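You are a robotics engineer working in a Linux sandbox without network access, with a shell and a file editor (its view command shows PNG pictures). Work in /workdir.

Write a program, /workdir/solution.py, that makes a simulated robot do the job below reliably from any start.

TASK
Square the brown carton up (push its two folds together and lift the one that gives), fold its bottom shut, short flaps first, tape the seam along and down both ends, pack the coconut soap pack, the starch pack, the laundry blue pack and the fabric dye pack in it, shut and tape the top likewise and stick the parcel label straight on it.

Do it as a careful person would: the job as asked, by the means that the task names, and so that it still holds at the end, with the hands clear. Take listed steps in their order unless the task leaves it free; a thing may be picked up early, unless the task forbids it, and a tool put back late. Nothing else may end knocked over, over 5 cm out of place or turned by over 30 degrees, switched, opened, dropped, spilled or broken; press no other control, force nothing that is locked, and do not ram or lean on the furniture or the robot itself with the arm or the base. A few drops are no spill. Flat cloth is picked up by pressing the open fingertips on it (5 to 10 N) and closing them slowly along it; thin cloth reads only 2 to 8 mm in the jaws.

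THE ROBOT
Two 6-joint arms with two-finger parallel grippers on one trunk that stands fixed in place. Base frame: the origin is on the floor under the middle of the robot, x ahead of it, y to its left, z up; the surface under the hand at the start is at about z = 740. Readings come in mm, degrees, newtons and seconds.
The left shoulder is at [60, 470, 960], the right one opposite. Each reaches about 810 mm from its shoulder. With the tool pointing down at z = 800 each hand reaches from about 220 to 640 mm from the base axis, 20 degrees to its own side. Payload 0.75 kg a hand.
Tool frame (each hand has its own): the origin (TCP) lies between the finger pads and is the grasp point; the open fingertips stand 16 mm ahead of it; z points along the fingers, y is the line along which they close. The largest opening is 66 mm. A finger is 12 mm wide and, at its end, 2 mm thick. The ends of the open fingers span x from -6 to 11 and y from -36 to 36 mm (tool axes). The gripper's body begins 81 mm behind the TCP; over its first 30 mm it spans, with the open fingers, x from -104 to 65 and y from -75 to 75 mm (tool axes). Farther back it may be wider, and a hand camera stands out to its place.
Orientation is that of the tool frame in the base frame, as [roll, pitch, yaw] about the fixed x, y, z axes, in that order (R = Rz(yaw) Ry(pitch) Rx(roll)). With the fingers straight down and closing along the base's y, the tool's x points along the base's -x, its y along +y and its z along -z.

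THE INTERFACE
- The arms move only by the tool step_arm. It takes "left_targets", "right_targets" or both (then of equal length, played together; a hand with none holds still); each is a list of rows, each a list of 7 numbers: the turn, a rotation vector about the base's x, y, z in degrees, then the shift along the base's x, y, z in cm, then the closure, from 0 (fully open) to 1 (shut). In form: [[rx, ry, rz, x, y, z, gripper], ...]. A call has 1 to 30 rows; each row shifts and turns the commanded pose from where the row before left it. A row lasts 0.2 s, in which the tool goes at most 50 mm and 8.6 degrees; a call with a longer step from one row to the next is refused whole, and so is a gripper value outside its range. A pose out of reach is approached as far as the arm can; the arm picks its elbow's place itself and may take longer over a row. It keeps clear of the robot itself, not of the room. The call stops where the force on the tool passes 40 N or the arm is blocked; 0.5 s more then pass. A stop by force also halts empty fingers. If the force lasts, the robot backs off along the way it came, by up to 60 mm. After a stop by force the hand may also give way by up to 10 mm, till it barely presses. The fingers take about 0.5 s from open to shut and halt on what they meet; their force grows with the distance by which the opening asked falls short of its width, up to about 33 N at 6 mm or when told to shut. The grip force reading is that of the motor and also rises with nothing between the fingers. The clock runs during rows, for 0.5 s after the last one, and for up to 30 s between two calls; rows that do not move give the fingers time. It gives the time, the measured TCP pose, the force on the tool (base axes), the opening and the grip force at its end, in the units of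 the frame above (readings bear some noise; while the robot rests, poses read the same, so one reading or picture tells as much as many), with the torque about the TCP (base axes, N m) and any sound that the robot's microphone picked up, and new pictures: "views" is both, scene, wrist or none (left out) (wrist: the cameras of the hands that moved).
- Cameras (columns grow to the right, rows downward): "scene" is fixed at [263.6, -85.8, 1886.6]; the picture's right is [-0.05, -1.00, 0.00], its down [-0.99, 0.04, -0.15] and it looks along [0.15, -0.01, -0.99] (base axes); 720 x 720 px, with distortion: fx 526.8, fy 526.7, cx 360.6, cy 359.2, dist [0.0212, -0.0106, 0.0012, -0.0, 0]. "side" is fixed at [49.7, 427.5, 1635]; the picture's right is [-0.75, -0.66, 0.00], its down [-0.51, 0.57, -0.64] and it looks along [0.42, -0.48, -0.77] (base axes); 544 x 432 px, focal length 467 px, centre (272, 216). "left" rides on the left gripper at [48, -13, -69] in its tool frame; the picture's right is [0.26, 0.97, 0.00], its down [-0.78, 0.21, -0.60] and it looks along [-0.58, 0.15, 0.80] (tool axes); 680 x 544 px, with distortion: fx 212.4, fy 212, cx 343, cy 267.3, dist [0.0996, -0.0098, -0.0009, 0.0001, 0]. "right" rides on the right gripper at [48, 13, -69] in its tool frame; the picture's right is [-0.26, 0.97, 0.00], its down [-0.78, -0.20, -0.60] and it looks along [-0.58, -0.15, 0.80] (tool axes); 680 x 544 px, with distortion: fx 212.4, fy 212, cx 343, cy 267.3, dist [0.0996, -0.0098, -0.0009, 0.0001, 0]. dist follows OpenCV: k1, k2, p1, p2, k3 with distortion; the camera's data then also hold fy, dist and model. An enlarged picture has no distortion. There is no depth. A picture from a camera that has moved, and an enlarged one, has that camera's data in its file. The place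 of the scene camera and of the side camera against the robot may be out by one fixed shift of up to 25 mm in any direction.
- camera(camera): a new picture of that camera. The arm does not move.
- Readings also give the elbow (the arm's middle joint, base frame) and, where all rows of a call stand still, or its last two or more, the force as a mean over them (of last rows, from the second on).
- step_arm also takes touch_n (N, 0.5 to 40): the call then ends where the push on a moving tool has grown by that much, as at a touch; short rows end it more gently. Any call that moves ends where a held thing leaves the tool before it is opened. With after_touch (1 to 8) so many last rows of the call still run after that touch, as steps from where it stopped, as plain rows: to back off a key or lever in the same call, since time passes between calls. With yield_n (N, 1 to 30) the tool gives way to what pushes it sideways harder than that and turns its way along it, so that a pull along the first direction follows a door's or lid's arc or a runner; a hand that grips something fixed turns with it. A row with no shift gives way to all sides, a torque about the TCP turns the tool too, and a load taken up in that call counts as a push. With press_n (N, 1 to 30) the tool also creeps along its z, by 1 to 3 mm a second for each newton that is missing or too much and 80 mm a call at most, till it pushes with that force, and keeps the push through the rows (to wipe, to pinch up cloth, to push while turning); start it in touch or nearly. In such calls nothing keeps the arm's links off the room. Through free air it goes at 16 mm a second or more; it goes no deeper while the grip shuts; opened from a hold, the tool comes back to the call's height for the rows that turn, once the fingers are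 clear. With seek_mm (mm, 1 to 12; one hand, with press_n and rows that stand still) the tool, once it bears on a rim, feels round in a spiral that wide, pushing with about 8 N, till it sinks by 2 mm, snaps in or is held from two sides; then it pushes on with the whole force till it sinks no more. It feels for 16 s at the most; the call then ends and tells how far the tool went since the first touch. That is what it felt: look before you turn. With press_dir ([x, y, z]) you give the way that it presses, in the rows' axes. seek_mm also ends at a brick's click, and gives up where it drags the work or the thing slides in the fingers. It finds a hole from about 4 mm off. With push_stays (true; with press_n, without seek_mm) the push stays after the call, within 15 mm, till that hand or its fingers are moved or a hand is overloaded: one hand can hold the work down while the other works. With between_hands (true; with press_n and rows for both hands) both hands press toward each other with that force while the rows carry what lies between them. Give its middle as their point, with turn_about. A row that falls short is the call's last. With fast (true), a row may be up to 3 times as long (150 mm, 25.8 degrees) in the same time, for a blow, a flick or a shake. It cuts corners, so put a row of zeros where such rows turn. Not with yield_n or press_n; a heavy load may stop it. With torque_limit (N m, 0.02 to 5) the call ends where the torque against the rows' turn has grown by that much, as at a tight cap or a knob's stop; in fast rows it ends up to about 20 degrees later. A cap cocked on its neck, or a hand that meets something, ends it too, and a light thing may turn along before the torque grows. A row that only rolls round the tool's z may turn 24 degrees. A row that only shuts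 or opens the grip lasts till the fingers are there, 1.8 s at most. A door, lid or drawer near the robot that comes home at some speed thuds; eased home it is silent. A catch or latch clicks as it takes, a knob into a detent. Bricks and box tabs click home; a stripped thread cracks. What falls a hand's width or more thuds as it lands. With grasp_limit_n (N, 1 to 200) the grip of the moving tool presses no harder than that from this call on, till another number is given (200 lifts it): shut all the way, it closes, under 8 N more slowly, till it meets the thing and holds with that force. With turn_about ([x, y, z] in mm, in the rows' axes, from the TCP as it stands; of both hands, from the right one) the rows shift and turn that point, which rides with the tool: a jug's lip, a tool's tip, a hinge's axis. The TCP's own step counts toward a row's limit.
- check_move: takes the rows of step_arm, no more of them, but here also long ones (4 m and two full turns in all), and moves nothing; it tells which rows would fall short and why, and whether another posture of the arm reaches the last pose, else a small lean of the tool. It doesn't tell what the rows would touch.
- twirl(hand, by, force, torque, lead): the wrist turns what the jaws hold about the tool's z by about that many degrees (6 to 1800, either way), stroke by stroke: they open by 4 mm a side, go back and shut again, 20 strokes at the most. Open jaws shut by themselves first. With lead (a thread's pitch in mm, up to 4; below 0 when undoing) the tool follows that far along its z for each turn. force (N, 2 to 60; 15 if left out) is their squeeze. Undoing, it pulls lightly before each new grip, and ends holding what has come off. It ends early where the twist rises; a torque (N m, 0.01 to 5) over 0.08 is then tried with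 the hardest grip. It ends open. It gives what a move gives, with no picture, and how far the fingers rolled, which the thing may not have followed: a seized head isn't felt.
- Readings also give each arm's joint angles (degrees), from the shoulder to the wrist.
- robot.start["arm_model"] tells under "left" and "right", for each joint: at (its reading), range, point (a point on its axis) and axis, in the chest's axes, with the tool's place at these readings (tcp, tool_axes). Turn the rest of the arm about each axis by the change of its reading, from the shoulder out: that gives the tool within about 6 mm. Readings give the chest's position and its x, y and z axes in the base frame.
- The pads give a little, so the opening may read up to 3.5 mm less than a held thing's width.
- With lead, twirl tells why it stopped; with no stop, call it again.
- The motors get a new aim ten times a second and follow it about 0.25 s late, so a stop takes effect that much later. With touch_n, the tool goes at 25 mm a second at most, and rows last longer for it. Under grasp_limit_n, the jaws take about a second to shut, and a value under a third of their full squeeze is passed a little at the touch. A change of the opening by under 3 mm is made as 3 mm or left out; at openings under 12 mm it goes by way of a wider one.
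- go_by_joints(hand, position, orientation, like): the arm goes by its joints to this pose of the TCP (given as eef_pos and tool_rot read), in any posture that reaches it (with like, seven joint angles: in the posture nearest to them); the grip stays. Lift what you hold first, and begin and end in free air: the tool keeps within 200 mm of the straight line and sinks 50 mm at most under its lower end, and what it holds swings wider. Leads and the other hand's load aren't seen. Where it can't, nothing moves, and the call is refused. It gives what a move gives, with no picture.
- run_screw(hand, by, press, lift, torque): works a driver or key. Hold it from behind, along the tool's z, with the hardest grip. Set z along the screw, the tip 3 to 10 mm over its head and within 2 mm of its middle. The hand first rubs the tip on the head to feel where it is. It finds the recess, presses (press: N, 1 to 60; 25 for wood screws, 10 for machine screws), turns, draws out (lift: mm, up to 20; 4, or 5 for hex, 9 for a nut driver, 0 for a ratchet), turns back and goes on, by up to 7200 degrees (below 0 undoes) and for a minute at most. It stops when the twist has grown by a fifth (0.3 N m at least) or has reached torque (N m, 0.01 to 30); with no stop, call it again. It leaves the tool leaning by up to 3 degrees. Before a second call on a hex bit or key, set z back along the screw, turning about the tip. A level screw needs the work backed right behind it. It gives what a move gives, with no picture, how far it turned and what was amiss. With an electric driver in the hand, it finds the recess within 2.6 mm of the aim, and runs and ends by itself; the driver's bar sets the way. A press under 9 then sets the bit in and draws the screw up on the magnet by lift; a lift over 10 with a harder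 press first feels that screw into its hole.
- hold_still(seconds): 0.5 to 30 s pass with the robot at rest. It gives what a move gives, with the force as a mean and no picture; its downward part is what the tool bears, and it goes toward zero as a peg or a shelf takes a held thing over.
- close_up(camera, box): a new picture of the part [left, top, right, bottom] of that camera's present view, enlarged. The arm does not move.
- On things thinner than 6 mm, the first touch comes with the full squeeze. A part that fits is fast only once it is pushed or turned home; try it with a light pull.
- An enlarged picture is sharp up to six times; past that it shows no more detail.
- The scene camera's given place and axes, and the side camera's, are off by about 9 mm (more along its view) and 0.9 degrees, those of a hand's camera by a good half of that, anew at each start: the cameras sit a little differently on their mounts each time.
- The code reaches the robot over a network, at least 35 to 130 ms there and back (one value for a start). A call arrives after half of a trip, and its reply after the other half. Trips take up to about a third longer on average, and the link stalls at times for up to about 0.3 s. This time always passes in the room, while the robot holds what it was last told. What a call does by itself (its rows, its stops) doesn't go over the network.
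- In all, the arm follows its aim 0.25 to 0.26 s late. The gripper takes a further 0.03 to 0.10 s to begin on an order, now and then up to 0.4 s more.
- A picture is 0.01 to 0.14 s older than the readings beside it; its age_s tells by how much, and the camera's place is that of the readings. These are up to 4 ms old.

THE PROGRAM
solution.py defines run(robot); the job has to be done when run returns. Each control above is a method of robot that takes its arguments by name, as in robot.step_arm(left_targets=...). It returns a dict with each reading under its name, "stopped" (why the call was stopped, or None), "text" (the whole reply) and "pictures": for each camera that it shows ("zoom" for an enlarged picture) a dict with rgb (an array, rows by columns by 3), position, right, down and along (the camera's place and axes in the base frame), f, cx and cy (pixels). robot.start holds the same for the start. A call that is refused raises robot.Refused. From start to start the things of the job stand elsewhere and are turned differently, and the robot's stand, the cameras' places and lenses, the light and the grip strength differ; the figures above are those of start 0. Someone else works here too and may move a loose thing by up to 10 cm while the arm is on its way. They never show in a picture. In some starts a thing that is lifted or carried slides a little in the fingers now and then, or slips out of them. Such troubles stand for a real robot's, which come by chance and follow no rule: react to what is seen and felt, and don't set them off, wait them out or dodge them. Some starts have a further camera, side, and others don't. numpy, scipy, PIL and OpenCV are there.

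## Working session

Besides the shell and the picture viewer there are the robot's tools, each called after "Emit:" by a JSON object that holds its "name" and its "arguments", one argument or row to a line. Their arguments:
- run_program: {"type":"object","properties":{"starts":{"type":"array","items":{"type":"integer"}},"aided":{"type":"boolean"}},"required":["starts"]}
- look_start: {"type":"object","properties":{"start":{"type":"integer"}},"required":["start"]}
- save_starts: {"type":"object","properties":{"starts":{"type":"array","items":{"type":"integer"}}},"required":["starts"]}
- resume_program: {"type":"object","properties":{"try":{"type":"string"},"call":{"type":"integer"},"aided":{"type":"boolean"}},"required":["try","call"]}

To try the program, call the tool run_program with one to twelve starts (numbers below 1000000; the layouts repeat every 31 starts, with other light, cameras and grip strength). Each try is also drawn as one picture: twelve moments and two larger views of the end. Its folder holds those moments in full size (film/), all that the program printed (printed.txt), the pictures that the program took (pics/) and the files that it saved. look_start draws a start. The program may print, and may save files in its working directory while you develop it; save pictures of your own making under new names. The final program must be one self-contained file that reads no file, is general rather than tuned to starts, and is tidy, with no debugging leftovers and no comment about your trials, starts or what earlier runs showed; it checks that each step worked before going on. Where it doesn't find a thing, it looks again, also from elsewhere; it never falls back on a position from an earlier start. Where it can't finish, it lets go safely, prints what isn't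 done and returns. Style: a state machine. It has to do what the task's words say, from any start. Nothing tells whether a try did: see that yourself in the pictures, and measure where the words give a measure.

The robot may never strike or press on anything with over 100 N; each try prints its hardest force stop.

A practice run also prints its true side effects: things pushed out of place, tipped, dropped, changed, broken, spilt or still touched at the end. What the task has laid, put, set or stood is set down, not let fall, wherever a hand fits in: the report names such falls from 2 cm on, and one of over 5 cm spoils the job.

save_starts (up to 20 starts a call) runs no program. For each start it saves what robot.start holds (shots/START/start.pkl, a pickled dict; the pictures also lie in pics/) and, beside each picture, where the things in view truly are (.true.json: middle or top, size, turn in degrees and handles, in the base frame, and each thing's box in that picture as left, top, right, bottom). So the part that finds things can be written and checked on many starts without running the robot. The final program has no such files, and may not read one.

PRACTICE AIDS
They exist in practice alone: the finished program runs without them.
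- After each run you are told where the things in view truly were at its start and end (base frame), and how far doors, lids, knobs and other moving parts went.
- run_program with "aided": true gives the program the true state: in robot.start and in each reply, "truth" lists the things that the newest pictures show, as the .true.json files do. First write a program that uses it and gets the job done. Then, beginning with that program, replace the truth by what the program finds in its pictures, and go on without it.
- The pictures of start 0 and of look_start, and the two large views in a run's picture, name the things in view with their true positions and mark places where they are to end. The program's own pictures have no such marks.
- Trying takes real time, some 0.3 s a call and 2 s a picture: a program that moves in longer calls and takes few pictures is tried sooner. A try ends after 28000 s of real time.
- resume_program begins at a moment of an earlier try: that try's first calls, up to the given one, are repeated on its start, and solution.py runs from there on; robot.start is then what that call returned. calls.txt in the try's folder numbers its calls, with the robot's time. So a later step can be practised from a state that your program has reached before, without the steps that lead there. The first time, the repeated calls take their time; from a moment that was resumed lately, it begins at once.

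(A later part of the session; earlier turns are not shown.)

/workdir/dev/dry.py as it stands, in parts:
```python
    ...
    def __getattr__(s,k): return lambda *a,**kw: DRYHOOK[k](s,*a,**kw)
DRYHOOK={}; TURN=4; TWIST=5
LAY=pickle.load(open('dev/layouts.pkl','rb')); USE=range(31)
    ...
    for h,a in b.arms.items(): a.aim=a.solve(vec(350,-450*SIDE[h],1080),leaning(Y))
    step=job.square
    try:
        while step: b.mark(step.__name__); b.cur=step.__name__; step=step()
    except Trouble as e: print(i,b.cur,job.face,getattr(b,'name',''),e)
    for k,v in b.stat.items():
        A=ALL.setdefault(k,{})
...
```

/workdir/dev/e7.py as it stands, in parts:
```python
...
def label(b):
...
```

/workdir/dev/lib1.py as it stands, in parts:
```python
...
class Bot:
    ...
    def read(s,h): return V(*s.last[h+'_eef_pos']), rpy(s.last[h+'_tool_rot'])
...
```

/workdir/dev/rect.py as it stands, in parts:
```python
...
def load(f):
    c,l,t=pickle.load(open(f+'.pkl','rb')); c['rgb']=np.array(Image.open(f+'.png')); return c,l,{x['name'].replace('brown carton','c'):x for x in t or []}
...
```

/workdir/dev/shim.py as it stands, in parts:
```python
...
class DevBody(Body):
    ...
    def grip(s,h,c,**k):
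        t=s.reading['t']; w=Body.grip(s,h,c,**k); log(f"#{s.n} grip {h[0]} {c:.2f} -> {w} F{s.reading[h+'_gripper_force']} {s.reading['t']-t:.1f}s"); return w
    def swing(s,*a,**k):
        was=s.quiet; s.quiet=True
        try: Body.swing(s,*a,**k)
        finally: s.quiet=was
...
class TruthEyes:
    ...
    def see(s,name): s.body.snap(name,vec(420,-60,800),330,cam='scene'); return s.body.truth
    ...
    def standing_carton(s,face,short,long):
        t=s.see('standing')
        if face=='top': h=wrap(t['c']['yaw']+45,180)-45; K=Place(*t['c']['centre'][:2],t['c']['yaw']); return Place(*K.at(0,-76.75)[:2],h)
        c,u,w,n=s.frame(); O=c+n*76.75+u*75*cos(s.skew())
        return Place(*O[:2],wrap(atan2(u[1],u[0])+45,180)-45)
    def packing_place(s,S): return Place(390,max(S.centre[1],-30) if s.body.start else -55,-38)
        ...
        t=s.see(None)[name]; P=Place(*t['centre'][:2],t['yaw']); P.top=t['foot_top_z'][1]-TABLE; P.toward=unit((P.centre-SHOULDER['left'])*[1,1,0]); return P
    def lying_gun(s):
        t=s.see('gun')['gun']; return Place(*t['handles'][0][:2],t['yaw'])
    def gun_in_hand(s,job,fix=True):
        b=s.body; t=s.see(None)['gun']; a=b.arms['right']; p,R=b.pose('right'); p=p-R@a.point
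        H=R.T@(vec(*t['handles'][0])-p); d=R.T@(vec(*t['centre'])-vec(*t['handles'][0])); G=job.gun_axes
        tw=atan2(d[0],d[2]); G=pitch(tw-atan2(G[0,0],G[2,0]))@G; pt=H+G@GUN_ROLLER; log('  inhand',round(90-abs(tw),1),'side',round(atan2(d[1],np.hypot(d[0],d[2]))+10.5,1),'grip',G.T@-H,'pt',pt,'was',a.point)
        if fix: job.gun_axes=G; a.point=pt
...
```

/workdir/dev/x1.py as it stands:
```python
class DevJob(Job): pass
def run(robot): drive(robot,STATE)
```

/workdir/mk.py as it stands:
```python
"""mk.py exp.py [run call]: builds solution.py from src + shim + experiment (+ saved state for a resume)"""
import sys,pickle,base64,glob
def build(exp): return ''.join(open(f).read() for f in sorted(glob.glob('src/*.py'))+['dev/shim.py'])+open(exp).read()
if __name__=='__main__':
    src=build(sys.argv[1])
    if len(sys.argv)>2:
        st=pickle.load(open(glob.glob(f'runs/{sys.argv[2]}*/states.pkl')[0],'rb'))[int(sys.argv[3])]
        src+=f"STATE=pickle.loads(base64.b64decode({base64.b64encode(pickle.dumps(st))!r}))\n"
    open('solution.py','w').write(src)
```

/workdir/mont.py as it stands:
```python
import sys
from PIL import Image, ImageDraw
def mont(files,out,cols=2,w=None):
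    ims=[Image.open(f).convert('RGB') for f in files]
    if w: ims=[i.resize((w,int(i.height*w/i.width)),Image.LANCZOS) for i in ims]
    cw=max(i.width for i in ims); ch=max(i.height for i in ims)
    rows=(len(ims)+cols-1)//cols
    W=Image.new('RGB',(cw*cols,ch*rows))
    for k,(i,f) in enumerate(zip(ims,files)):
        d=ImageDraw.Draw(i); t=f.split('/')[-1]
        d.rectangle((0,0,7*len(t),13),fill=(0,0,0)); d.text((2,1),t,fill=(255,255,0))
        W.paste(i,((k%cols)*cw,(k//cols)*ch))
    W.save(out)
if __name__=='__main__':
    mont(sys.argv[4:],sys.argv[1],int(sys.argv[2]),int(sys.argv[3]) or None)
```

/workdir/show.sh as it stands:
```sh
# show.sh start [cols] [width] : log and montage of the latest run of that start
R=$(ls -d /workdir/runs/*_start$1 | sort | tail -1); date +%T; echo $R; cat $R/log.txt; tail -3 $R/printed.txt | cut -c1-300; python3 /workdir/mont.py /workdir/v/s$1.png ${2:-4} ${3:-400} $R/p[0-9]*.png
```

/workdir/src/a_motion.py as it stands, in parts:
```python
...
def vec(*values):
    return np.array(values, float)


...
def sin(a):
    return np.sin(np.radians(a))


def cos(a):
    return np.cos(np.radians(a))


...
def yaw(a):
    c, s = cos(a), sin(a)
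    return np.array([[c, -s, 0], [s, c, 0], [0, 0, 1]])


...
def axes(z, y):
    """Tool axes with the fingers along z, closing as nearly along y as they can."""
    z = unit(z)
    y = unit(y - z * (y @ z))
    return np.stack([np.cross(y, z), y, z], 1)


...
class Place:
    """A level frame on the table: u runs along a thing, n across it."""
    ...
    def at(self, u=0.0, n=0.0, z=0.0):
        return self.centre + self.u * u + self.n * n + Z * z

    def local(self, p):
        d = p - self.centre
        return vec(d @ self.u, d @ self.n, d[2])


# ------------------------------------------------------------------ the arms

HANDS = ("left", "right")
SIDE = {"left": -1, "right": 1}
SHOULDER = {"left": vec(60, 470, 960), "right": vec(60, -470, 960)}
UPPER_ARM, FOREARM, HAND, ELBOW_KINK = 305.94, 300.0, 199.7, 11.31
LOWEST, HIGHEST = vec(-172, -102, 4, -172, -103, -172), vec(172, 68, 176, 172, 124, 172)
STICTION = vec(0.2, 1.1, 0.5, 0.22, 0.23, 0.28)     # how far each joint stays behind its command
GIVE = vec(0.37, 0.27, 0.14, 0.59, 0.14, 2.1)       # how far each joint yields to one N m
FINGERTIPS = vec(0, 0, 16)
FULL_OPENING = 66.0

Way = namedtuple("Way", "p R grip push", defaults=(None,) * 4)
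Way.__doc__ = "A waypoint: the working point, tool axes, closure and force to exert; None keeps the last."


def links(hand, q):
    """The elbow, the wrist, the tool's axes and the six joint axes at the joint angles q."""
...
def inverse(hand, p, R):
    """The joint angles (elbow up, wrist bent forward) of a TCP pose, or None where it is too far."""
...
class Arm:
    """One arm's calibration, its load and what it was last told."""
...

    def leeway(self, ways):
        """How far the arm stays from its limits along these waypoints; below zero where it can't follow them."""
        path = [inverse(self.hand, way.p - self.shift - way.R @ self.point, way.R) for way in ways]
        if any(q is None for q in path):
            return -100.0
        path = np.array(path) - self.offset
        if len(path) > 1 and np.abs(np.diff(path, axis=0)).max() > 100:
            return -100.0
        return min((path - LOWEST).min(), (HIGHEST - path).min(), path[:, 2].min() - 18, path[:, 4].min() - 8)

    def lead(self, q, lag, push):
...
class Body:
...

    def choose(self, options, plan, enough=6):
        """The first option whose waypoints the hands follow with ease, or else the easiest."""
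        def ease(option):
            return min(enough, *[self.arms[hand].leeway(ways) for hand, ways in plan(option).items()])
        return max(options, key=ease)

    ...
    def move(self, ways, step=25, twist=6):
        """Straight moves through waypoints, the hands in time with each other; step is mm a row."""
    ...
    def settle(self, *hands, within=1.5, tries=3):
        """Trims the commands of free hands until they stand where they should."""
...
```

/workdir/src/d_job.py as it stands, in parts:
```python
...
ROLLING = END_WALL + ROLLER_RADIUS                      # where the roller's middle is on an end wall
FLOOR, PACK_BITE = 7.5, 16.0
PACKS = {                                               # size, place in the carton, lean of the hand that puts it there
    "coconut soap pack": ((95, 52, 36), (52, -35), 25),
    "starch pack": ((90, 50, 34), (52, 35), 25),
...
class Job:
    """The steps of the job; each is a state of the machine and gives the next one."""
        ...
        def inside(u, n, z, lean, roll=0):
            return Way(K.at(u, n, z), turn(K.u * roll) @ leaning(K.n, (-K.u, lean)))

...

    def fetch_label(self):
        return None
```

Emit:
{"name": "resume_program", "arguments": {
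  "try": "053_start15",
  "call": 211,
  "aided": true
}}

```text
start 15: the program ran to its end; ended at 565 s after 50 calls; force stops 0; side effects: none; picture: runs/054_start15/film.png
truly, at the start (base frame, mm): brown carton middle [446.0, -10.0, 742.0], turned -90.0 degrees; coconut soap pack middle [427.0, 347.0, 762.0], turned -34.0 degrees; brown carton inside top [401.0, -10.0, 818.0], turned -90.0 degrees; starch pack middle [377.0, 274.0, 761.0], turned -34.0 degrees; laundry blue pack middle [533.0, 274.0, 759.0], turned -34.0 degrees; fabric dye pack middle [483.0, 202.0, 758.0], turned -34.0 degrees; parcel label middle [420.0, -522.0, 815.0], turned -90.0 degrees; brown carton back bottom flap middle [357.0, -160.0, 751.0], turned to 0.0 degrees (shut 90.0, open 0.0); brown carton back wall middle [446.0, -160.0, 751.0], turned to 178.0 degrees (shut 90.0, open 0.0); brown carton front bottom flap middle [357.0, -10.0, 742.0], turned to 0.0 degrees (shut 90.0, open 0.0); brown carton left bottom flap middle [361.0, 25.0, 748.0], turned to 0.0 degrees (shut 90.0, open 0.0); goods tray middle [455.0, 274.0, 745.0], turned -124.0 degrees; brown carton left wall middle [446.0, 25.0, 748.0], turned to 2.0 degrees (shut 90.0, open 0.0); brown carton back top flap middle [535.0, -160.0, 751.0], turned to 0.0 degrees (shut 90.0, open 0.0); brown carton front top flap middle [535.0, -10.0, 742.0], turned to 0.0 degrees (shut 90.0, open 0.0); brown carton left top flap middle [531.0, 25.0, 748.0], turned to 0.0 degrees (shut 90.0, open 0.0)
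truly, at the end (base frame, mm): brown carton middle [352.0, -111.0, 792.0], turned 151.0 degrees; coconut soap pack middle [425.0, -101.0, 765.0], turned -25.0 degrees; brown carton inside top [389.0, -44.0, 748.0], turned 151.0 degrees; starch pack middle [460.0, -44.0, 764.0], turned -31.0 degrees; laundry blue pack middle [332.0, -51.0, 762.0], turned -28.0 degrees; fabric dye pack middle [361.0, 3.0, 761.0], turned -30.0 degrees; parcel label middle [420.0, -522.0, 815.0], turned -90.0 degrees; label feeder middle [446.0, -522.0, 777.0], turned -90.0 degrees; blue tape gun middle [457.0, -378.0, 769.0], turned -4.0 degrees; goods tray middle [455.0, 274.0, 745.0], turned -124.0 degrees; orange t-shirt middle [404.0, 634.0, 776.0], its own corners (two of the hem, then the upper outer ends) [[325.0, 630.0, 745.0], [397.0, 638.0, 745.0], [453.0, 536.0, 745.0], [349.0, 711.0, 745.0]], the middle of its top edge [488.0, 611.0, 749.0], 20% lying open; white wash basket middle [401.0, 625.0, 780.0], turned -90.0 degrees; brown carton front top flap middle [370.0, -78.0, 843.0], turned to 90.8 degrees (shut 90.0, open 0.0); brown carton left top flap middle [454.0, -79.0, 835.0], turned to 96.6 degrees (shut 90.0, open 0.0); brown carton left wall middle [487.0, -98.0, 792.0], turned to 89.9 degrees (shut 90.0, open 0.0)
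truly, parts that move: brown carton back bottom flap turns from 90 (shut) to 0 (open) degrees: 0 at the start, 0 to 90.3 on the way, 90 at the end; brown carton back wall turns from 90 (shut) to 0 (open) degrees: 178 at the start, 90 to 178 on the way, 90.1 at the end; brown carton front bottom flap turns from 90 (shut) to 0 (open) degrees: 0 at the start, 0 to 90.1 on the way, 90 at the end; brown carton left bottom flap turns from 90 (shut) to 0 (open) degrees: 0 at the start, 0 to 90 on the way, 89.7 at the end; brown carton left wall turns from 90 (shut) to 0 (open) degrees: 2 at the start, 2 to 90 on the way, 89.9 at the end; brown carton back top flap turns from 90 (shut) to 0 (open) degrees: 0 at the start, -41 to 90.8 on the way, 90.8 at the end; brown carton front top flap turns from 90 (shut) to 0 (open) degrees: 0 at the start, -36.5 to 90.9 on the way, 90.8 at the end; brown carton left top flap turns from 90 (shut) to 0 (open) degrees: 0 at the start, 0 to 136.7 on the way, 96.6 at the end
```

```bash
cd /workdir; sh show.sh 15 4 400
```

```text
21:26:03
/workdir/runs/054_start15
== fold_long_flaps @211 t444
 T bT-41 fT-36 lT83 lW90 ([348, -108, 792], 148.0, 90)
== fetch_gun @219 t468
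 T fT52 lT87 lW90 ([352, -113, 792], 152.0, 90)
#224 grip r 1.00 -> 22.0 F9.8 3.9s
#226 grip r 1.00 -> 21.7 F32.4 0.9s
== hold_flaps @227 t487
 T fT52 lT87 lW90 ([352, -113, 792], 152.0, 90)
== start_tape @234 t497
 T bB90 bT91 bW90 fB90 fT91 lT95 rT95 rW90 ([352, -113, 792], 152.0, 90)
 inhand 38.0 side 0.2 grip [55.2 -0.3 -10.3] pt [148.1 32.7 102.4] was [152.2 33. 95.6]
 NOTE {'heard': 'rip, snap, rip, rip'}
== tape_seam @238 t508
 G start true [125. 4. -19.] -6 arm [116. 1. -16.] -9 K [0. -0.] 0 g 22.6
 NOTE {'heard': 'rip, rip'}
 NOTE {'heard': 'rip, rip, rip'}
 G end true [-95. -4. 11.] 11 arm [-98. -0. 9.] 11 K [-0. 2.] -1 g 21.7
== cut_tape @244 t524
 NOTE {'heard': 'rip'}
 NOTE {'heard': 'rip'}
 NOTE {'heard': 'snap, rip'}
 NOTE {'heard': 'snap'}
== return_gun @252 t541
 T bB90 bT91 bW90 fT91 lT97 rB90 rT97 rW90 ([352, -111, 792], 151.0, 90)
 T bB90 bT91 bW90 fT91 lT97 rB90 rT97 rW90 ([352, -111, 792], 151.0, 90)
#259 grip r 0.20 -> 52.7 F0.0 1.9s
== fetch_label @261 t565
```

View /workdir/v/s15.png

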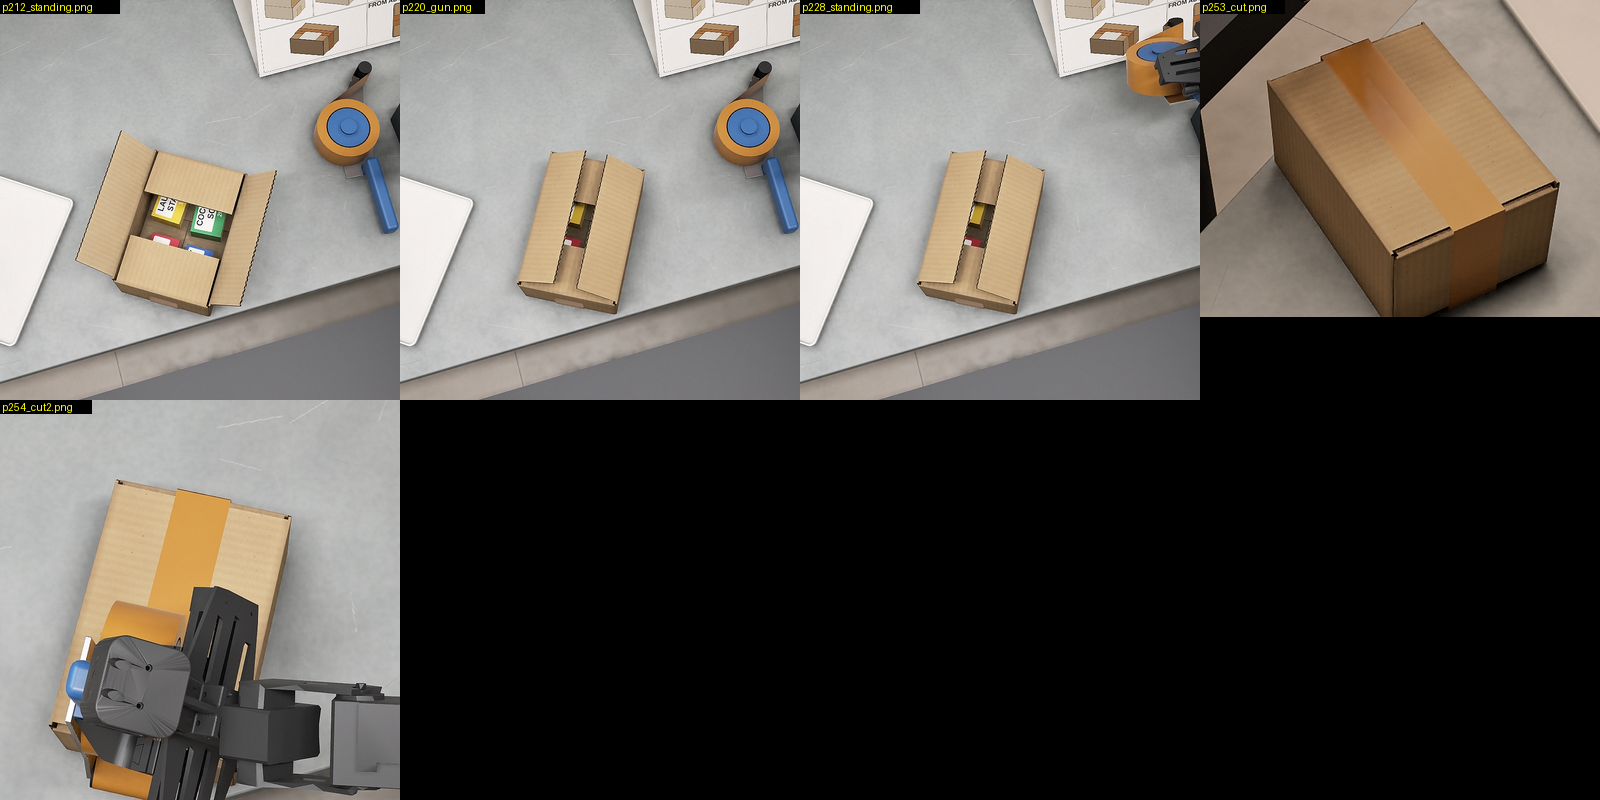

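View /workdir/runs/054_start15/film.png

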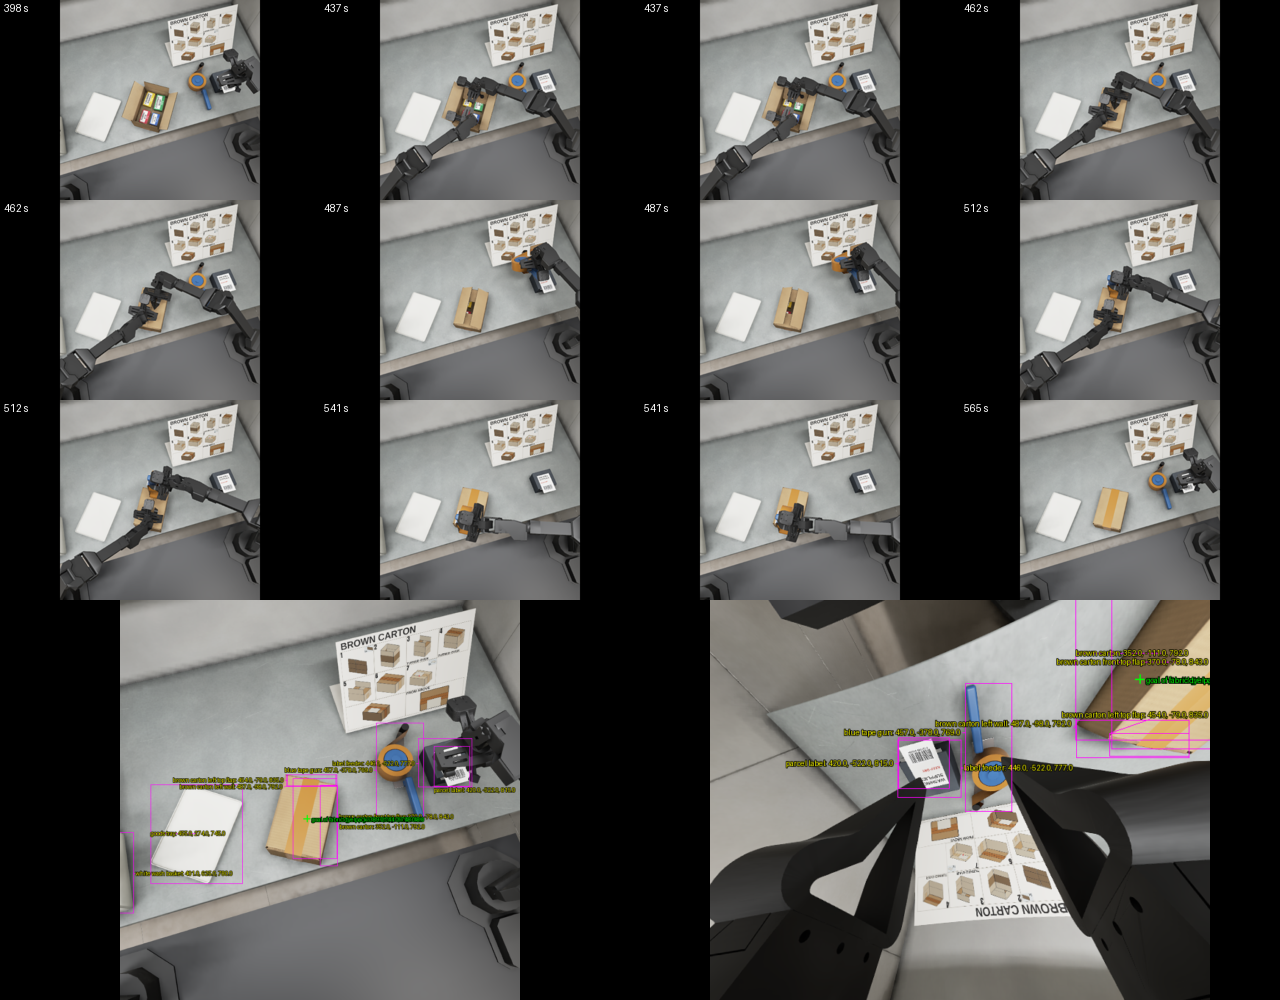

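```bash
cd /workdir; ls runs/*/l[0-9]* 2>/dev/null | head -30; ls runs/*/*l5* ; cat runs/054_start15/calls.txt | sed -n 232,256p | cut -c1-200
```

```text
runs/010_start15/p017_l5.pkl
runs/010_start15/p017_l5.png
runs/010_start15/p018_l5s.pkl
runs/010_start15/p018_l5s.png
232 494.1 s step_arm
233 494.9 s step_arm
234 497.2 s step_arm
235 501.8 s step_arm
236 501.8 s close_up
237 504.0 s step_arm
238 508.4 s step_arm
239 508.4 s close_up
240 512.4 s step_arm
241 516.5 s step_arm
242 519.1 s step_arm
243 523.9 s step_arm
244 523.9 s close_up
245 527.5 s step_arm
246 529.0 s step_arm
247 530.8 s step_arm
248 531.9 s step_arm
249 534.9 s step_arm
250 536.7 s step_arm
251 538.1 s step_arm
252 541.1 s step_arm
253 541.2 s close_up
254 541.4 s close_up
255 544.9 s step_arm
256 549.0 s step_arm
```

```bash
cd /workdir; python3 mont.py v/l.png 4 420 runs/010_start15/p*_l[0-7].png runs/010_start15/p*_l[5-7]s.png; cat runs/010_start15/log.txt | tail -25 | cut -c1-260
```

```text
#3 t5 r p[369 -523 896] e[-1 -1 1] er0.5 F[1 0 5] T[-2 22 10] g66.0 q[-11 1 122 2 58 -13]
#5 t8 r p[365 -442 844] e[0 0 -1] er0.2 F[2 0 5] T[-2 15 -8] g66.0 q[16 9 126 -22 53 120]
#7 t10 r p[366 -441 944] e[1 1 -1] er0.3 F[1 -1 -7] T[2 -25 7] g66.0 q[16 -2 118 -18 71 112]
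#8 t13 r p[332 -522 860] e[1 0 2] er0.8 F[5 -2 -2] T[-3 14 4] g26.0 q[-28 -4 168 -32 -42 98]
#10 t15 r p[337 -522 830] e[-1 0 -2] er0.5 F[-6 1 9] T[2 26 3] g26.0 q[-27 9 167 -26 -51 90]
#11 t16 r p[339 -522 832] e[0 0 0] er0.5 F[4 -5 -15] T[0 -18 3] g26.0 q[-26 9 167 -24 -52 90]
#13 t17 r p[360 -521 816] e[0 1 -1] er0.3 F[-5 0 11] T[6 28 4] g26.0 q[-22 16 163 -19 -54 88]
#14 t18 r p[361 -522 818] e[1 0 0] er0.4 F[0 2 -13] T[-1 -22 -5] g26.0 q[-22 16 163 -20 -54 88]
#16 t20 r p[365 -524 826] e[5 -2 8] er2.1 F[-12 2 10] T[14 -22 7] g3.7 q[-22 14 163 -19 -54 88]
 TRUTH backB=0 backT=0 backW=178 ('c', [446, -10, 742], -90.0, 0) ('parcel label', [423, -521, 820], -88.0, 0)
#19 t22 r p[339 -521 858] e[0 1 0] er0.2 F[8 -3 -12] T[1 -30 -4] g0.0 q[-26 -2 167 -30 -41 98]
 TRUTH backB=0 backT=0 backW=178 ('c', [446, -10, 742], -90.0, 0) ('parcel label', [395, -519, 836], -88.0, 21)
#22 t26 r p[340 -521 959] e[0 1 2] er0.7 F[3 2 -6] T[-11 0 -23] g0.0 q[-26 -34 158 -97 -22 173]
 TRUTH backB=0 backW=178 ('c', [446, -10, 742], -90.0, 0) ('parcel label', [385, -519, 919], -88.0, 47)
```

View /workdir/v/l.png

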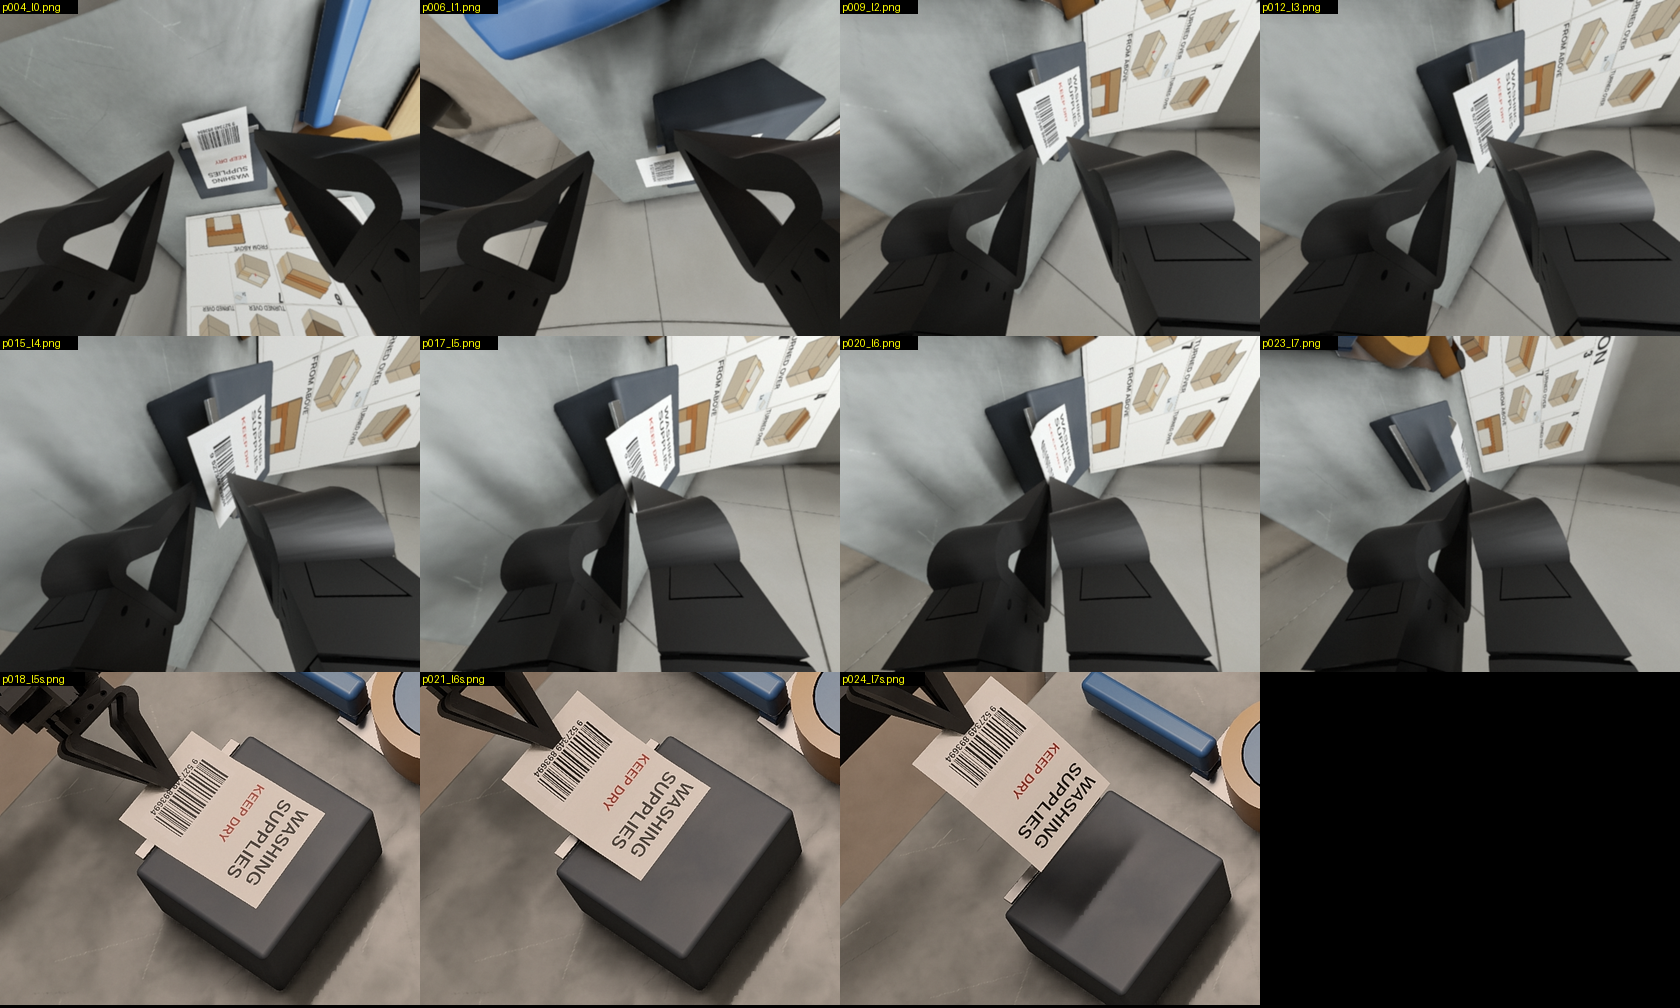

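```bash
cd /workdir; ls v | head -80 | tr '\n' ' '; python3 - <<'E'
import pickle,numpy as np
L=pickle.load(open('dev/layouts.pkl','rb'))
print(L[0])
for i in range(31): print(i,L[i].get('label'),L[i]['gun'],end=' | ')
E
```

```text
a.png all0.png all1.png all2.png b.png cal.pkl fleft00.png fleft01.png fleft02.png fleft03.png fleft04.png fleft05.png fleft06.png fleft07.png fleft08.png fleft09.png fleft10.png fleft11.png fleft12.png fleft13.png fleft14.png fleft15.png fright00.png fright01.png fright02.png fright03.png fright04.png fright05.png fright06.png fright07.png fright08.png fright09.png fright10.png fright11.png fright12.png fright13.png fright14.png fright15.png h0.png h1.png h2.png l.png r008_start0.png r008_start15.png r008_start4.png s0.png s15.png s4.png {'c': (407.0, -59.0, -99.0), 'gun': (460, -394.0, 0), 'lab': (483.0, -575.0, -115.0), 'packs': {'soap': (347.0, 238.0, 37.0), 'starch': (400.0, 168.0, 37.0), 'blue': (449.0, 315.0, 37.0), 'dye': (502.0, 245.0, 37.0)}, 'tray': (425.0, 241.0, -53.0)}
0 None (460, -394.0, 0) | 1 None (460, -404.0, 0) | 2 None (487.0, -321.0, -10.0) | 3 None (460, -343.0, 0) | 4 None (460, -295.0, 0) | 5 None (460, -250.0, 0) | 6 None (460, -281.0, 0) | 7 None (460, -316.0, 0) | 8 None (460, -244.0, 0) | 9 None (426.0, -200.0, -4.0) | 10 None (460, -245.0, 0) | 11 None (460, -297.0, 0) | 12 None (460, -407.0, 0) | 13 None (460, -326.0, 0) | 14 None (451.0, -215.0, 0.0) | 15 None (460, -345.0, 0) | 16 None (460, -377.0, 0) | 17 None (460, -345.0, 0) | 18 None (473.0, -254.0, 1.0) | 19 None (431.0, -407.0, -3.0) | 20 None (460, -222.0, 0) | 21 None (460, -351.0, 0) | 22 None (460, -258.0, 0) | 23 None (460, -242.0, 0) | 24 None (455.0, -390.0, 7.0) | 25 None (450.0, -186.0, 0.0) | 26 None (460, -345.0, 0) | 27 None (501.0, -265.0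, 0.0) | 28 None (495.0, -274.0, 14.0) | 29 None (460, -295.0, 0) | 30 None (460, -295.0, 0) | 
```

```bash
cd /workdir; python3 - <<'E'
import pickle,numpy as np
L=pickle.load(open('dev/layouts.pkl','rb'))
for i in range(31): print(i,[int(x) for x in L[i]['lab']],end=' | ')
from PIL import Image
im=Image.open('runs/054_start15/p212_standing.png'); print(im.size)
a=im.crop((400,0,720,160)).resize((1280,640),Image.LANCZOS)
b=Image.open('runs/010_start15/p004_l0.png').crop((290,320,680,544)).rotate(180).resize((1170,672),Image.LANCZOS)
o=Image.new('RGB',(1280,1312)); o.paste(a,(0,0)); o.paste(b,(0,640)); o.save('v/a.png')
E
```

```text
0 [483, -575, -115] | 1 [486, -620, -89] | 2 [526, -507, -119] | 3 [451, -530, -75] | 4 [420, -472, -90] | 5 [483, -486, -70] | 6 [380, -461, -112] | 7 [477, -470, -85] | 8 [378, -420, -84] | 9 [411, -402, -83] | 10 [420, -422, -90] | 11 [420, -494, -68] | 12 [459, -578, -97] | 13 [391, -489, -90] | 14 [420, -372, -90] | 15 [420, -522, -90] | 16 [371, -566, -100] | 17 [448, -511, -88] | 18 [532, -427, -95] | 19 [484, -558, -89] | 20 [427, -404, -76] | 21 [396, -535, -100] | 22 [354, -454, -69] | 23 [485, -436, -87] | 24 [397, -621, -67] | 25 [415, -413, -104] | 26 [401, -515, -98] | 27 [470, -422, -90] | 28 [406, -469, -73] | 29 [420, -472, -90] | 30 [445, -459, -103] | (720, 720)
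```

View /workdir/v/a.png

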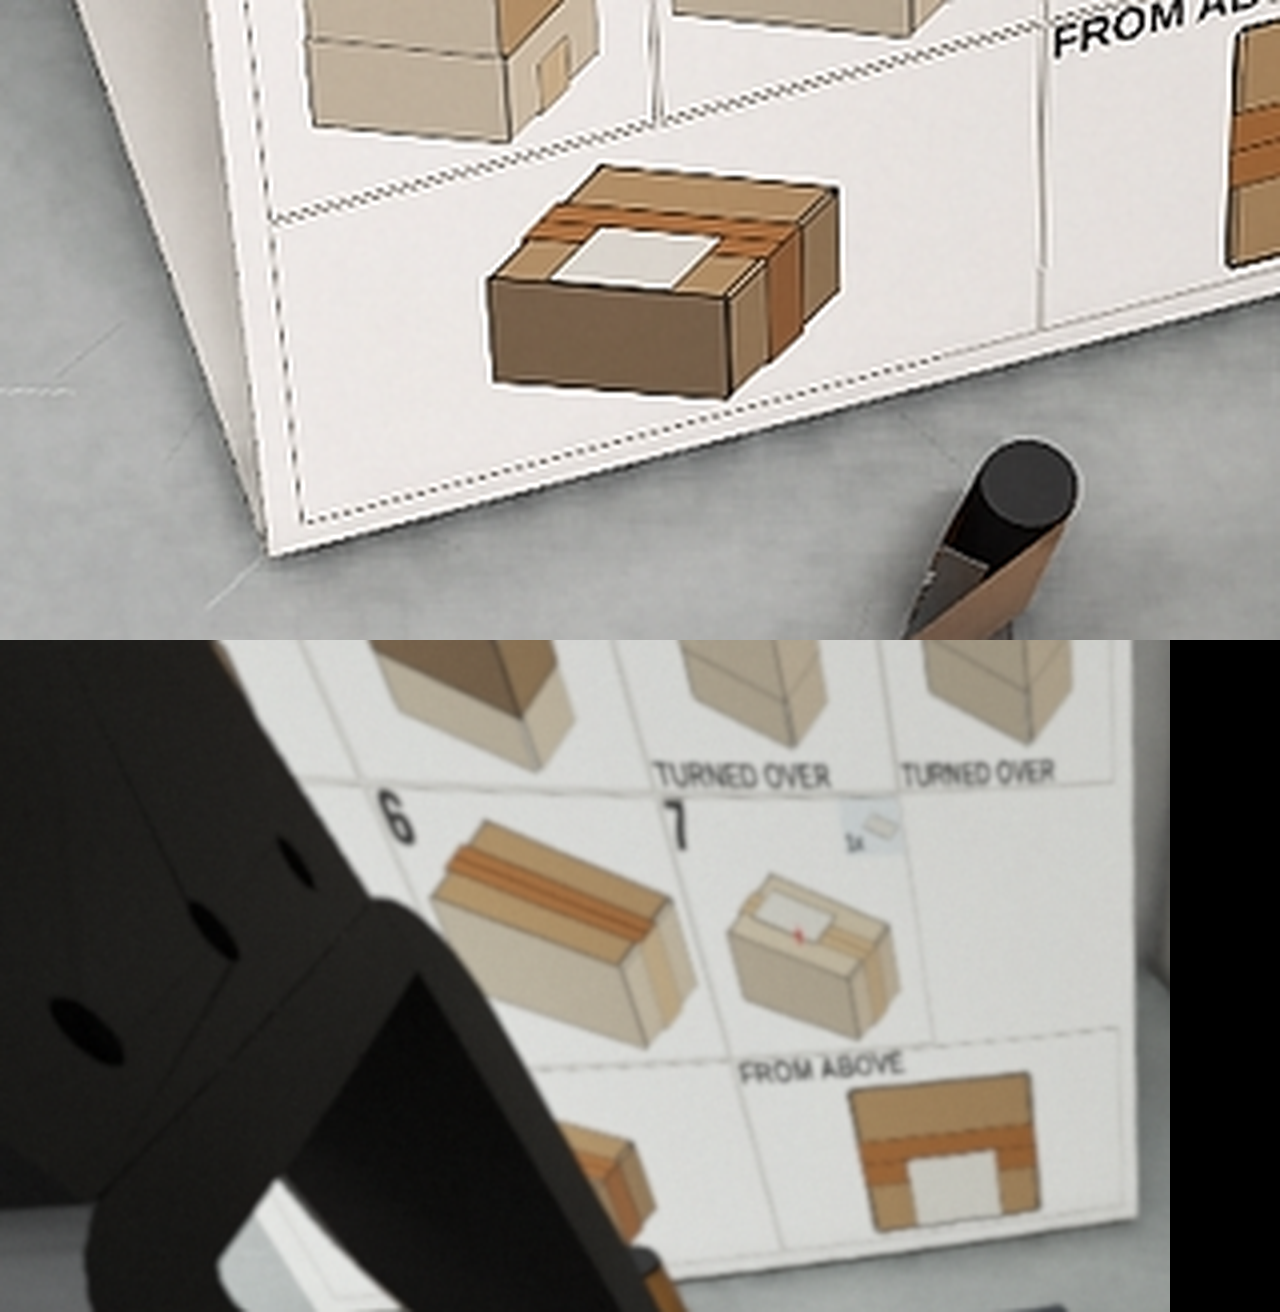

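```bash
cd /workdir; python3 - <<'E'
s=open('src/d_job.py').read()
i=s.index("    def fetch_label(self):")
s=s[:i]+'''    # ---- the label

    def at_label(self, F, u, z, dip, grip=None):
        """The right fingertips on a label that points along F.u and slopes down by dip."""
        askew, up = self.label_hold
        along, normal = F.u * cos(dip) - Z * sin(dip), F.u * sin(dip) + Z * cos(dip)
        return Way(F.at(u, 0, z), axes(along * cos(askew) + F.n * sin(askew), normal * up), grip)

    def label_place(self):
        K = self.eyes.standing_carton("top", 90, 90)
        return Place(*K.at(0, -LABEL_ASIDE)[:2], K.heading)

    def fetch_label(self):
        body = self.body
        L, F = self.eyes.label(), self.label_place()
        bite = LABEL_BITE - LABEL[0] / 2

        def plan(option):
            *self.label_hold, dip = option
            return {"right": [self.at_label(L, *pose) for pose in (
                (bite - 45, L.top + 70, dip, 0.55), (bite - 30, L.top + 12, dip), (bite, L.top, dip),
                (bite - 12, L.top + 35, dip), (bite - 15, L.top + 130, dip))]
                + [self.at_label(F, bite, 230, 30), self.at_label(F, bite, 110, 30), self.at_label(F, bite - 70, 135, 30)]}

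        options = [(askew, up, dip) for dip in (35, 42, 50) for askew in (30, 40, 20, 50, 60) for up in (1, -1)]
        above, before, at, *lifted = plan(body.choose(options, plan))["right"][:5]
        body.swing({"right": above})
        body.move({"right": before}, 12)
        body.settle("right")
        body.move({"right": at}, 6)
        body.settle("right")
        body.grip("right", 1.0)
        body.move({"right": lifted}, 8)
        return self.lay_label

    def lay_label(self):
        return None
'''
s=s.replace('FLOOR, PACK_BITE = 7.5, 16.0\n','FLOOR, PACK_BITE = 7.5, 16.0\nLABEL, LABEL_BITE, LABEL_ASIDE = (114.0, 76.0), 12.0, 30.0\n')
open('src/d_job.py','w').write(s)
s=open('dev/shim.py').read()
s=s.replace("    def lying_gun(s):","""    def label(s):
        t=s.see('label')['parcel label']; P=Place(*t['centre'][:2],t['yaw']+90); P.top=75; return P
    def lying_gun(s):""")
open('dev/shim.py','w').write(s)
s=open('dev/dry.py').read()
s=s.replace("    def gun_in_hand(","    def label(s): g=s.L['lab']; P=Place(*g[:2],g[2]+90); P.top=75; return P\n    def gun_in_hand(")
s=s.replace("    step=job.square\n","    step=getattr(job,FIRST); job.station=Place(390,-30,-38)\n    if FIRST!='square': job.face='top'; job.eyes.packing_place(job.station)\n").replace("DRYHOOK={};","FIRST='square'; SHOW=None; DRYHOOK={};")
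s=s.replace("    for k,v in b.stat.items():","    if SHOW: print(i,eval(SHOW),end=' | ')\n    for k,v in b.stat.items():")
open('dev/dry.py','w').write(s)
E
python3 dev/dry.py dev/x1.py 'FIRST="fetch_label";TURN=8;SHOW="(job.label_hold,b.arms[\"right\"].aim.round().astype(int))"'
```

```text
0 ([30, 1], array([-31, -10, 146, 101,  36, -18])) | 1 ([30, 1], array([-51,  10, 121,  68,  69, -16])) | 2 fetch_label top  the right arm can't go straight to [ 487. -485.  815.]
2 ([20, 1], array([   4,   16,  149, -169,   42,  -80])) | 3 ([30, 1], array([-46,   5, 128,  64,  74, -21])) | 4 ([30, 1], array([-37, -17, 152,  79,  57, -18])) | 5 ([30, 1], array([-36,   7, 124,  66,  72, -19])) | 6 fetch_label top  the right arm can't reach [ 297. -427.  885.]
6 ([20, 1], array([  4, -13,  97,   0,  96,   4])) | 7 ([30, 1], array([-30,  -5, 139,  80,  56, -17])) | 8 ([30, 1], array([-34, -26, 159,  76,  60, -16])) | 9 ([30, 1], array([-23, -20, 155,  83,  53, -16])) | 10 ([30, 1], array([-22, -22, 156,  88,  47, -15])) | 11 ([30, 1], array([-45,   2, 132,  60,  78, -24])) | 12 ([30, 1], array([-47,  -3, 138,  77,  60, -18])) | 13 ([30, 1], array([-47, -19, 154,  73,  64, -19])) | 14 ([30, 1], array([ -4, -25, 158, 100,  34, -15])) | 15 ([30, 1], array([-47, -10, 146,  73,  64, -20])) | 16 ([30, 1], array([-63, -16, 151,  69,  69, -21])) | 17 ([30, 1], array([-41,  -6, 142,  75,  62, -19])) | 18 ([30, 1], array([-10,  -4, 138, 101,  35, -17])) | 19 ([30, 1], array([-43,   2, 131,  73,  63, -17])) | 20 ([30, 1], array([-26, -12, 147,  77,  59, -19])) | 21 ([30, 1], array([-51, -19, 154,  76,  60, -18])) | 22 ([30, 1], array([-50, -12, 147,  58,  80, -28])) | 23 ([30, 1], array([-21,  -7, 142,  87,  48, -17])) | 24 ([30, 1], array([-61,  16, 111,  49,  93, -26])) | 25 fetch_label top  the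 right arm can't go straight to [ 371. -402.  815.]
25 ([20, 1], array([  23,   11,  170, -167,   58,  -76])) | 26 ([30, 1], array([-47, -20, 154,  77,  59, -17])) | 27 ([30, 1], array([-17, -12, 148,  93,  43, -17])) | 28 ([30, 1], array([-43,  -6, 141,  65,  73, -23])) | 29 ([30, 1], array([-37, -17, 152,  79,  57, -18])) | 30 ([30, 1], array([-17, -22, 156, 102,  34, -17])) | t 13.400000000000002
fetch_labelT reach 440(24) marg 3(2) q5 28(2) low -24(16) box 212(14) 
```

```bash
cd /workdir; python3 - <<'E'
s=open('src/a_motion.py').read()
s=s.replace('''    def local(self, p):
        d = p - self.centre
        return vec(d @ self.u, d @ self.n, d[2])
''','''    def local(self, p):
        return (p - self.centre) @ yaw(self.heading)

    def moved(self, u=0.0, n=0.0, turned=0.0):
        return Place(*self.at(u, n)[:2], self.heading + turned)


class Block(namedtuple("Block", "place length width height")):
    """A box that stands on the table."""

    def distance(self, points):
        """From the nearest of the points; below zero where one lies inside."""
        beyond = np.abs(self.place.local(points)) - vec(self.length / 2, self.width / 2, self.height)
        return (np.linalg.norm(np.maximum(beyond, 0), axis=1) + np.minimum(beyond.max(1), 0)).min()
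''')
s=s.replace('''FULL_OPENING = 66.0
''','''FULL_OPENING = 66.0
HULL = np.array([(x, y, z) for x in (-25, 25) for y in (-75, -35, 0, 35, 75) for z in (-81, -111)]
                + [(x, y, z) for x, z in ((65, -69), (65, -94), (-101, -96), (-90, -150)) for y in (-25, 25)]
                + [(x, y, z) for x in (-35, 35) for y in (-35, 35) for z in (-140, -200)]
                + [(x, y, -35) for x in (-18, 22) for y in (-52, 52)], float)      # points on the hand's body
PEDESTAL = Block(Place(0, 0, 0), 340, 1300, 94)
''')
s=s.replace('''    def leeway(self, ways):
        """How far the arm stays from its limits along these waypoints; below zero where it can't follow them."""
''','''    def leeway(self, ways, obstacles=()):
        """How far the arm stays from its limits and from obstacles; below zero where it can't follow the waypoints."""
''')
s=s.replace('''        if len(path) > 1 and np.abs(np.diff(path, axis=0)).max() > 100:
            return -100.0
        return min((path - LOWEST).min(), (HIGHEST - path).min(), path[:, 2].min() - 18, path[:, 4].min() - 8)
''','''        if len(path) > 1 and np.abs(np.diff(path, axis=0))[:, 3:].max() > 130:
            return -100.0
        hull = np.concatenate([way.p + (HULL - self.point) @ way.R.T for way in ways])
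        room = min(block.distance(hull) for block in (PEDESTAL, *obstacles))
        return min((path - LOWEST).min(), (HIGHEST - path).min(), path[:, 2].min() - 18, path[:, 4].min() - 8, room / 3)
''')
s=s.replace('''    def choose(self, options, plan, enough=6):''','''    def choose(self, options, plan, enough=6, obstacles=()):''').replace("self.arms[hand].leeway(ways) for","self.arms[hand].leeway(ways, obstacles) for")
open('src/a_motion.py','w').write(s)
E
python3 dev/dry.py dev/x1.py 'FIRST="fetch_label";TURN=8;SHOW="(job.label_hold,b.arms[\"right\"].aim.round().astype(int)[2:5])"' | sed 's/array//g'
```

```text
0 ([30, 1], ([146, 101,  36])) | 1 ([30, 1], ([121,  68,  69])) | 2 fetch_label top  the right arm can't go straight to [ 487. -485.  815.]
2 ([20, 1], ([ 149, -169,   42])) | 3 ([30, 1], ([128,  64,  74])) | 4 ([30, 1], ([152,  79,  57])) | 5 ([30, 1], ([124,  66,  72])) | 6 fetch_label top  the right arm can't reach [ 297. -427.  885.]
6 ([20, 1], ([97,  0, 96])) | 7 ([30, 1], ([139,  80,  56])) | 8 ([30, 1], ([159,  76,  60])) | 9 ([30, 1], ([155,  83,  53])) | 10 ([30, 1], ([156,  88,  47])) | 11 ([20, 1], ([138,  64,  69])) | 12 ([30, 1], ([138,  77,  60])) | 13 ([30, 1], ([154,  73,  64])) | 14 ([30, 1], ([158, 100,  34])) | 15 ([30, 1], ([146,  73,  64])) | 16 ([30, 1], ([151,  69,  69])) | 17 ([30, 1], ([142,  75,  62])) | 18 ([30, 1], ([138, 101,  35])) | 19 ([30, 1], ([131,  73,  63])) | 20 ([30, 1], ([147,  77,  59])) | 21 ([30, 1], ([154,  76,  60])) | 22 ([30, 1], ([144,  53,  78])) | 23 ([30, 1], ([142,  87,  48])) | 24 ([20, 1], ([118,  53,  84])) | 25 fetch_label top  the right arm can't go straight to [ 371. -402.  815.]
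25 ([20, 1], ([ 170, -167,   58])) | 26 ([30, 1], ([154,  77,  59])) | 27 ([30, 1], ([148,  93,  43])) | 28 ([30, 1], ([141,  65,  73])) | 29 ([30, 1], ([152,  79,  57])) | 30 ([30, 1], ([156, 102,  34])) | t 13.400000000000002
fetch_labelT reach 439(2) marg 3(2) q5 28(2) low -24(16) box 212(14) 
```

```bash
cd /workdir; cat > dev/t.py <<'E'
import sys; sys.path.insert(0,'.')
import mk; exec(mk.build('dev/x1.py'))
LAY=pickle.load(open('dev/layouts.pkl','rb'))
a=Arm('right'); j=Job(None,None); bite=-45
def qs(ways): return [None if inverse('right',w.p-w.R@a.point,w.R) is None else inverse('right',w.p-w.R@a.point,w.R).round().astype(int) for w in ways]
F=Place(390,-30,-30).moved(0,-30)
for askew in (20,30,40,50,60,70):
    j.label_hold=(askew,1); w=[j.at_label(F, bite, 230, 30), j.at_label(F, bite, 110, 30), j.at_label(F, bite - 70, 135, 30)]
    print('carton',askew,round(a.leeway(w)),*qs(w))
for i in (2,6,25):
    g=LAY[i]['lab']; L=Place(*g[:2],g[2]+90)
    for askew in (30,45,60,75):
        j.label_hold=(askew,1); dip=35; w=[j.at_label(L,*p) for p in ((bite - 45, 145, dip), (bite, 75, dip),(bite - 15, 205, dip))]
        print(i,askew,round(a.leeway(w)),*qs(w))
E
python3 dev/t.py
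```

```text
carton 20 6 [  79   28   86  -65   76 -148] [  79   41   90  -70   70 -132] [  87   42   81  -64   78 -137]
carton 30 4 [  79   23   97  -73   66 -141] [  79   37  100  -82   62 -122] [  87   37   93  -73   69 -128]
carton 40 2 [  78   18  107  -85   56 -131] [  78   34  109  -97   57 -109] [  87   34  103  -86   62 -118]
carton 50 -1 [  76   15  115 -100   49 -118] [  76   33  117 -115   55  -95] [  86   32  111 -101   58 -105]
carton 60 -1 [  72   13  122 -121   45 -102] [  72   33  123 -134   58  -81] [  83   31  118 -119   58  -91]
carton 70 -2 [  68   13  128 -144   46  -84] [  68   35  127 -152   64  -70] [  80   31  124 -137   61  -78]
2 30 8 [ -4   1 152 164  34 -62] [ -8  23 143 163  47 -66] [ -7  -8 143 142  19 -41]
2 45 26 [-18   8 150 130  50 -45] [-20  28 139 134  57 -54] [-19  -2 142 114  41 -23]
2 60 32 [-27  17 143 110  65 -39] [-28  36 131 112  68 -46] [-28   8 136 102  61 -22]
2 75 24 [-32  27 133  96  79 -36] [-32  44 120  97  79 -40] [-32  18 127  93  77 -21]
6 30 -3 [  0 -31 179 157  30 -57] [-10  23 171 159  74 -77] [ -8 -45 168  94  18   4]
6 45 0 [-39  -8 176 106  62 -51] [-33  29 165 123  73 -76] [-35 -29 166  91  55 -15]
6 60 5 [-49   9 167  87  73 -55] [-42  35 155  98  74 -69] [-44 -10 160  84  74 -27]
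6 75 3 [-49  22 156  75  82 -54] [-44  41 144  82  81 -61] [-45   5 152  77  86 -33]
25 30 3 [  7 -17 173 159  36 -61] [  0  20 164 160  64 -72] [  2 -32 162 118  19 -20]
25 45 7 [-20  -3 169 117  59 -50] [-18  27 159 127  69 -68] [-18 -20 160 101  50 -20]
25 60 15 [-31  11 161  96  72 -50] [-27  34 149 103  74 -61] [-28  -5 154  91  70 -26]
25 75 16 [-33  22 151  82  82 -49] [-30  41 138  87  82 -55] [-31   9 146  82  84 -30]
```

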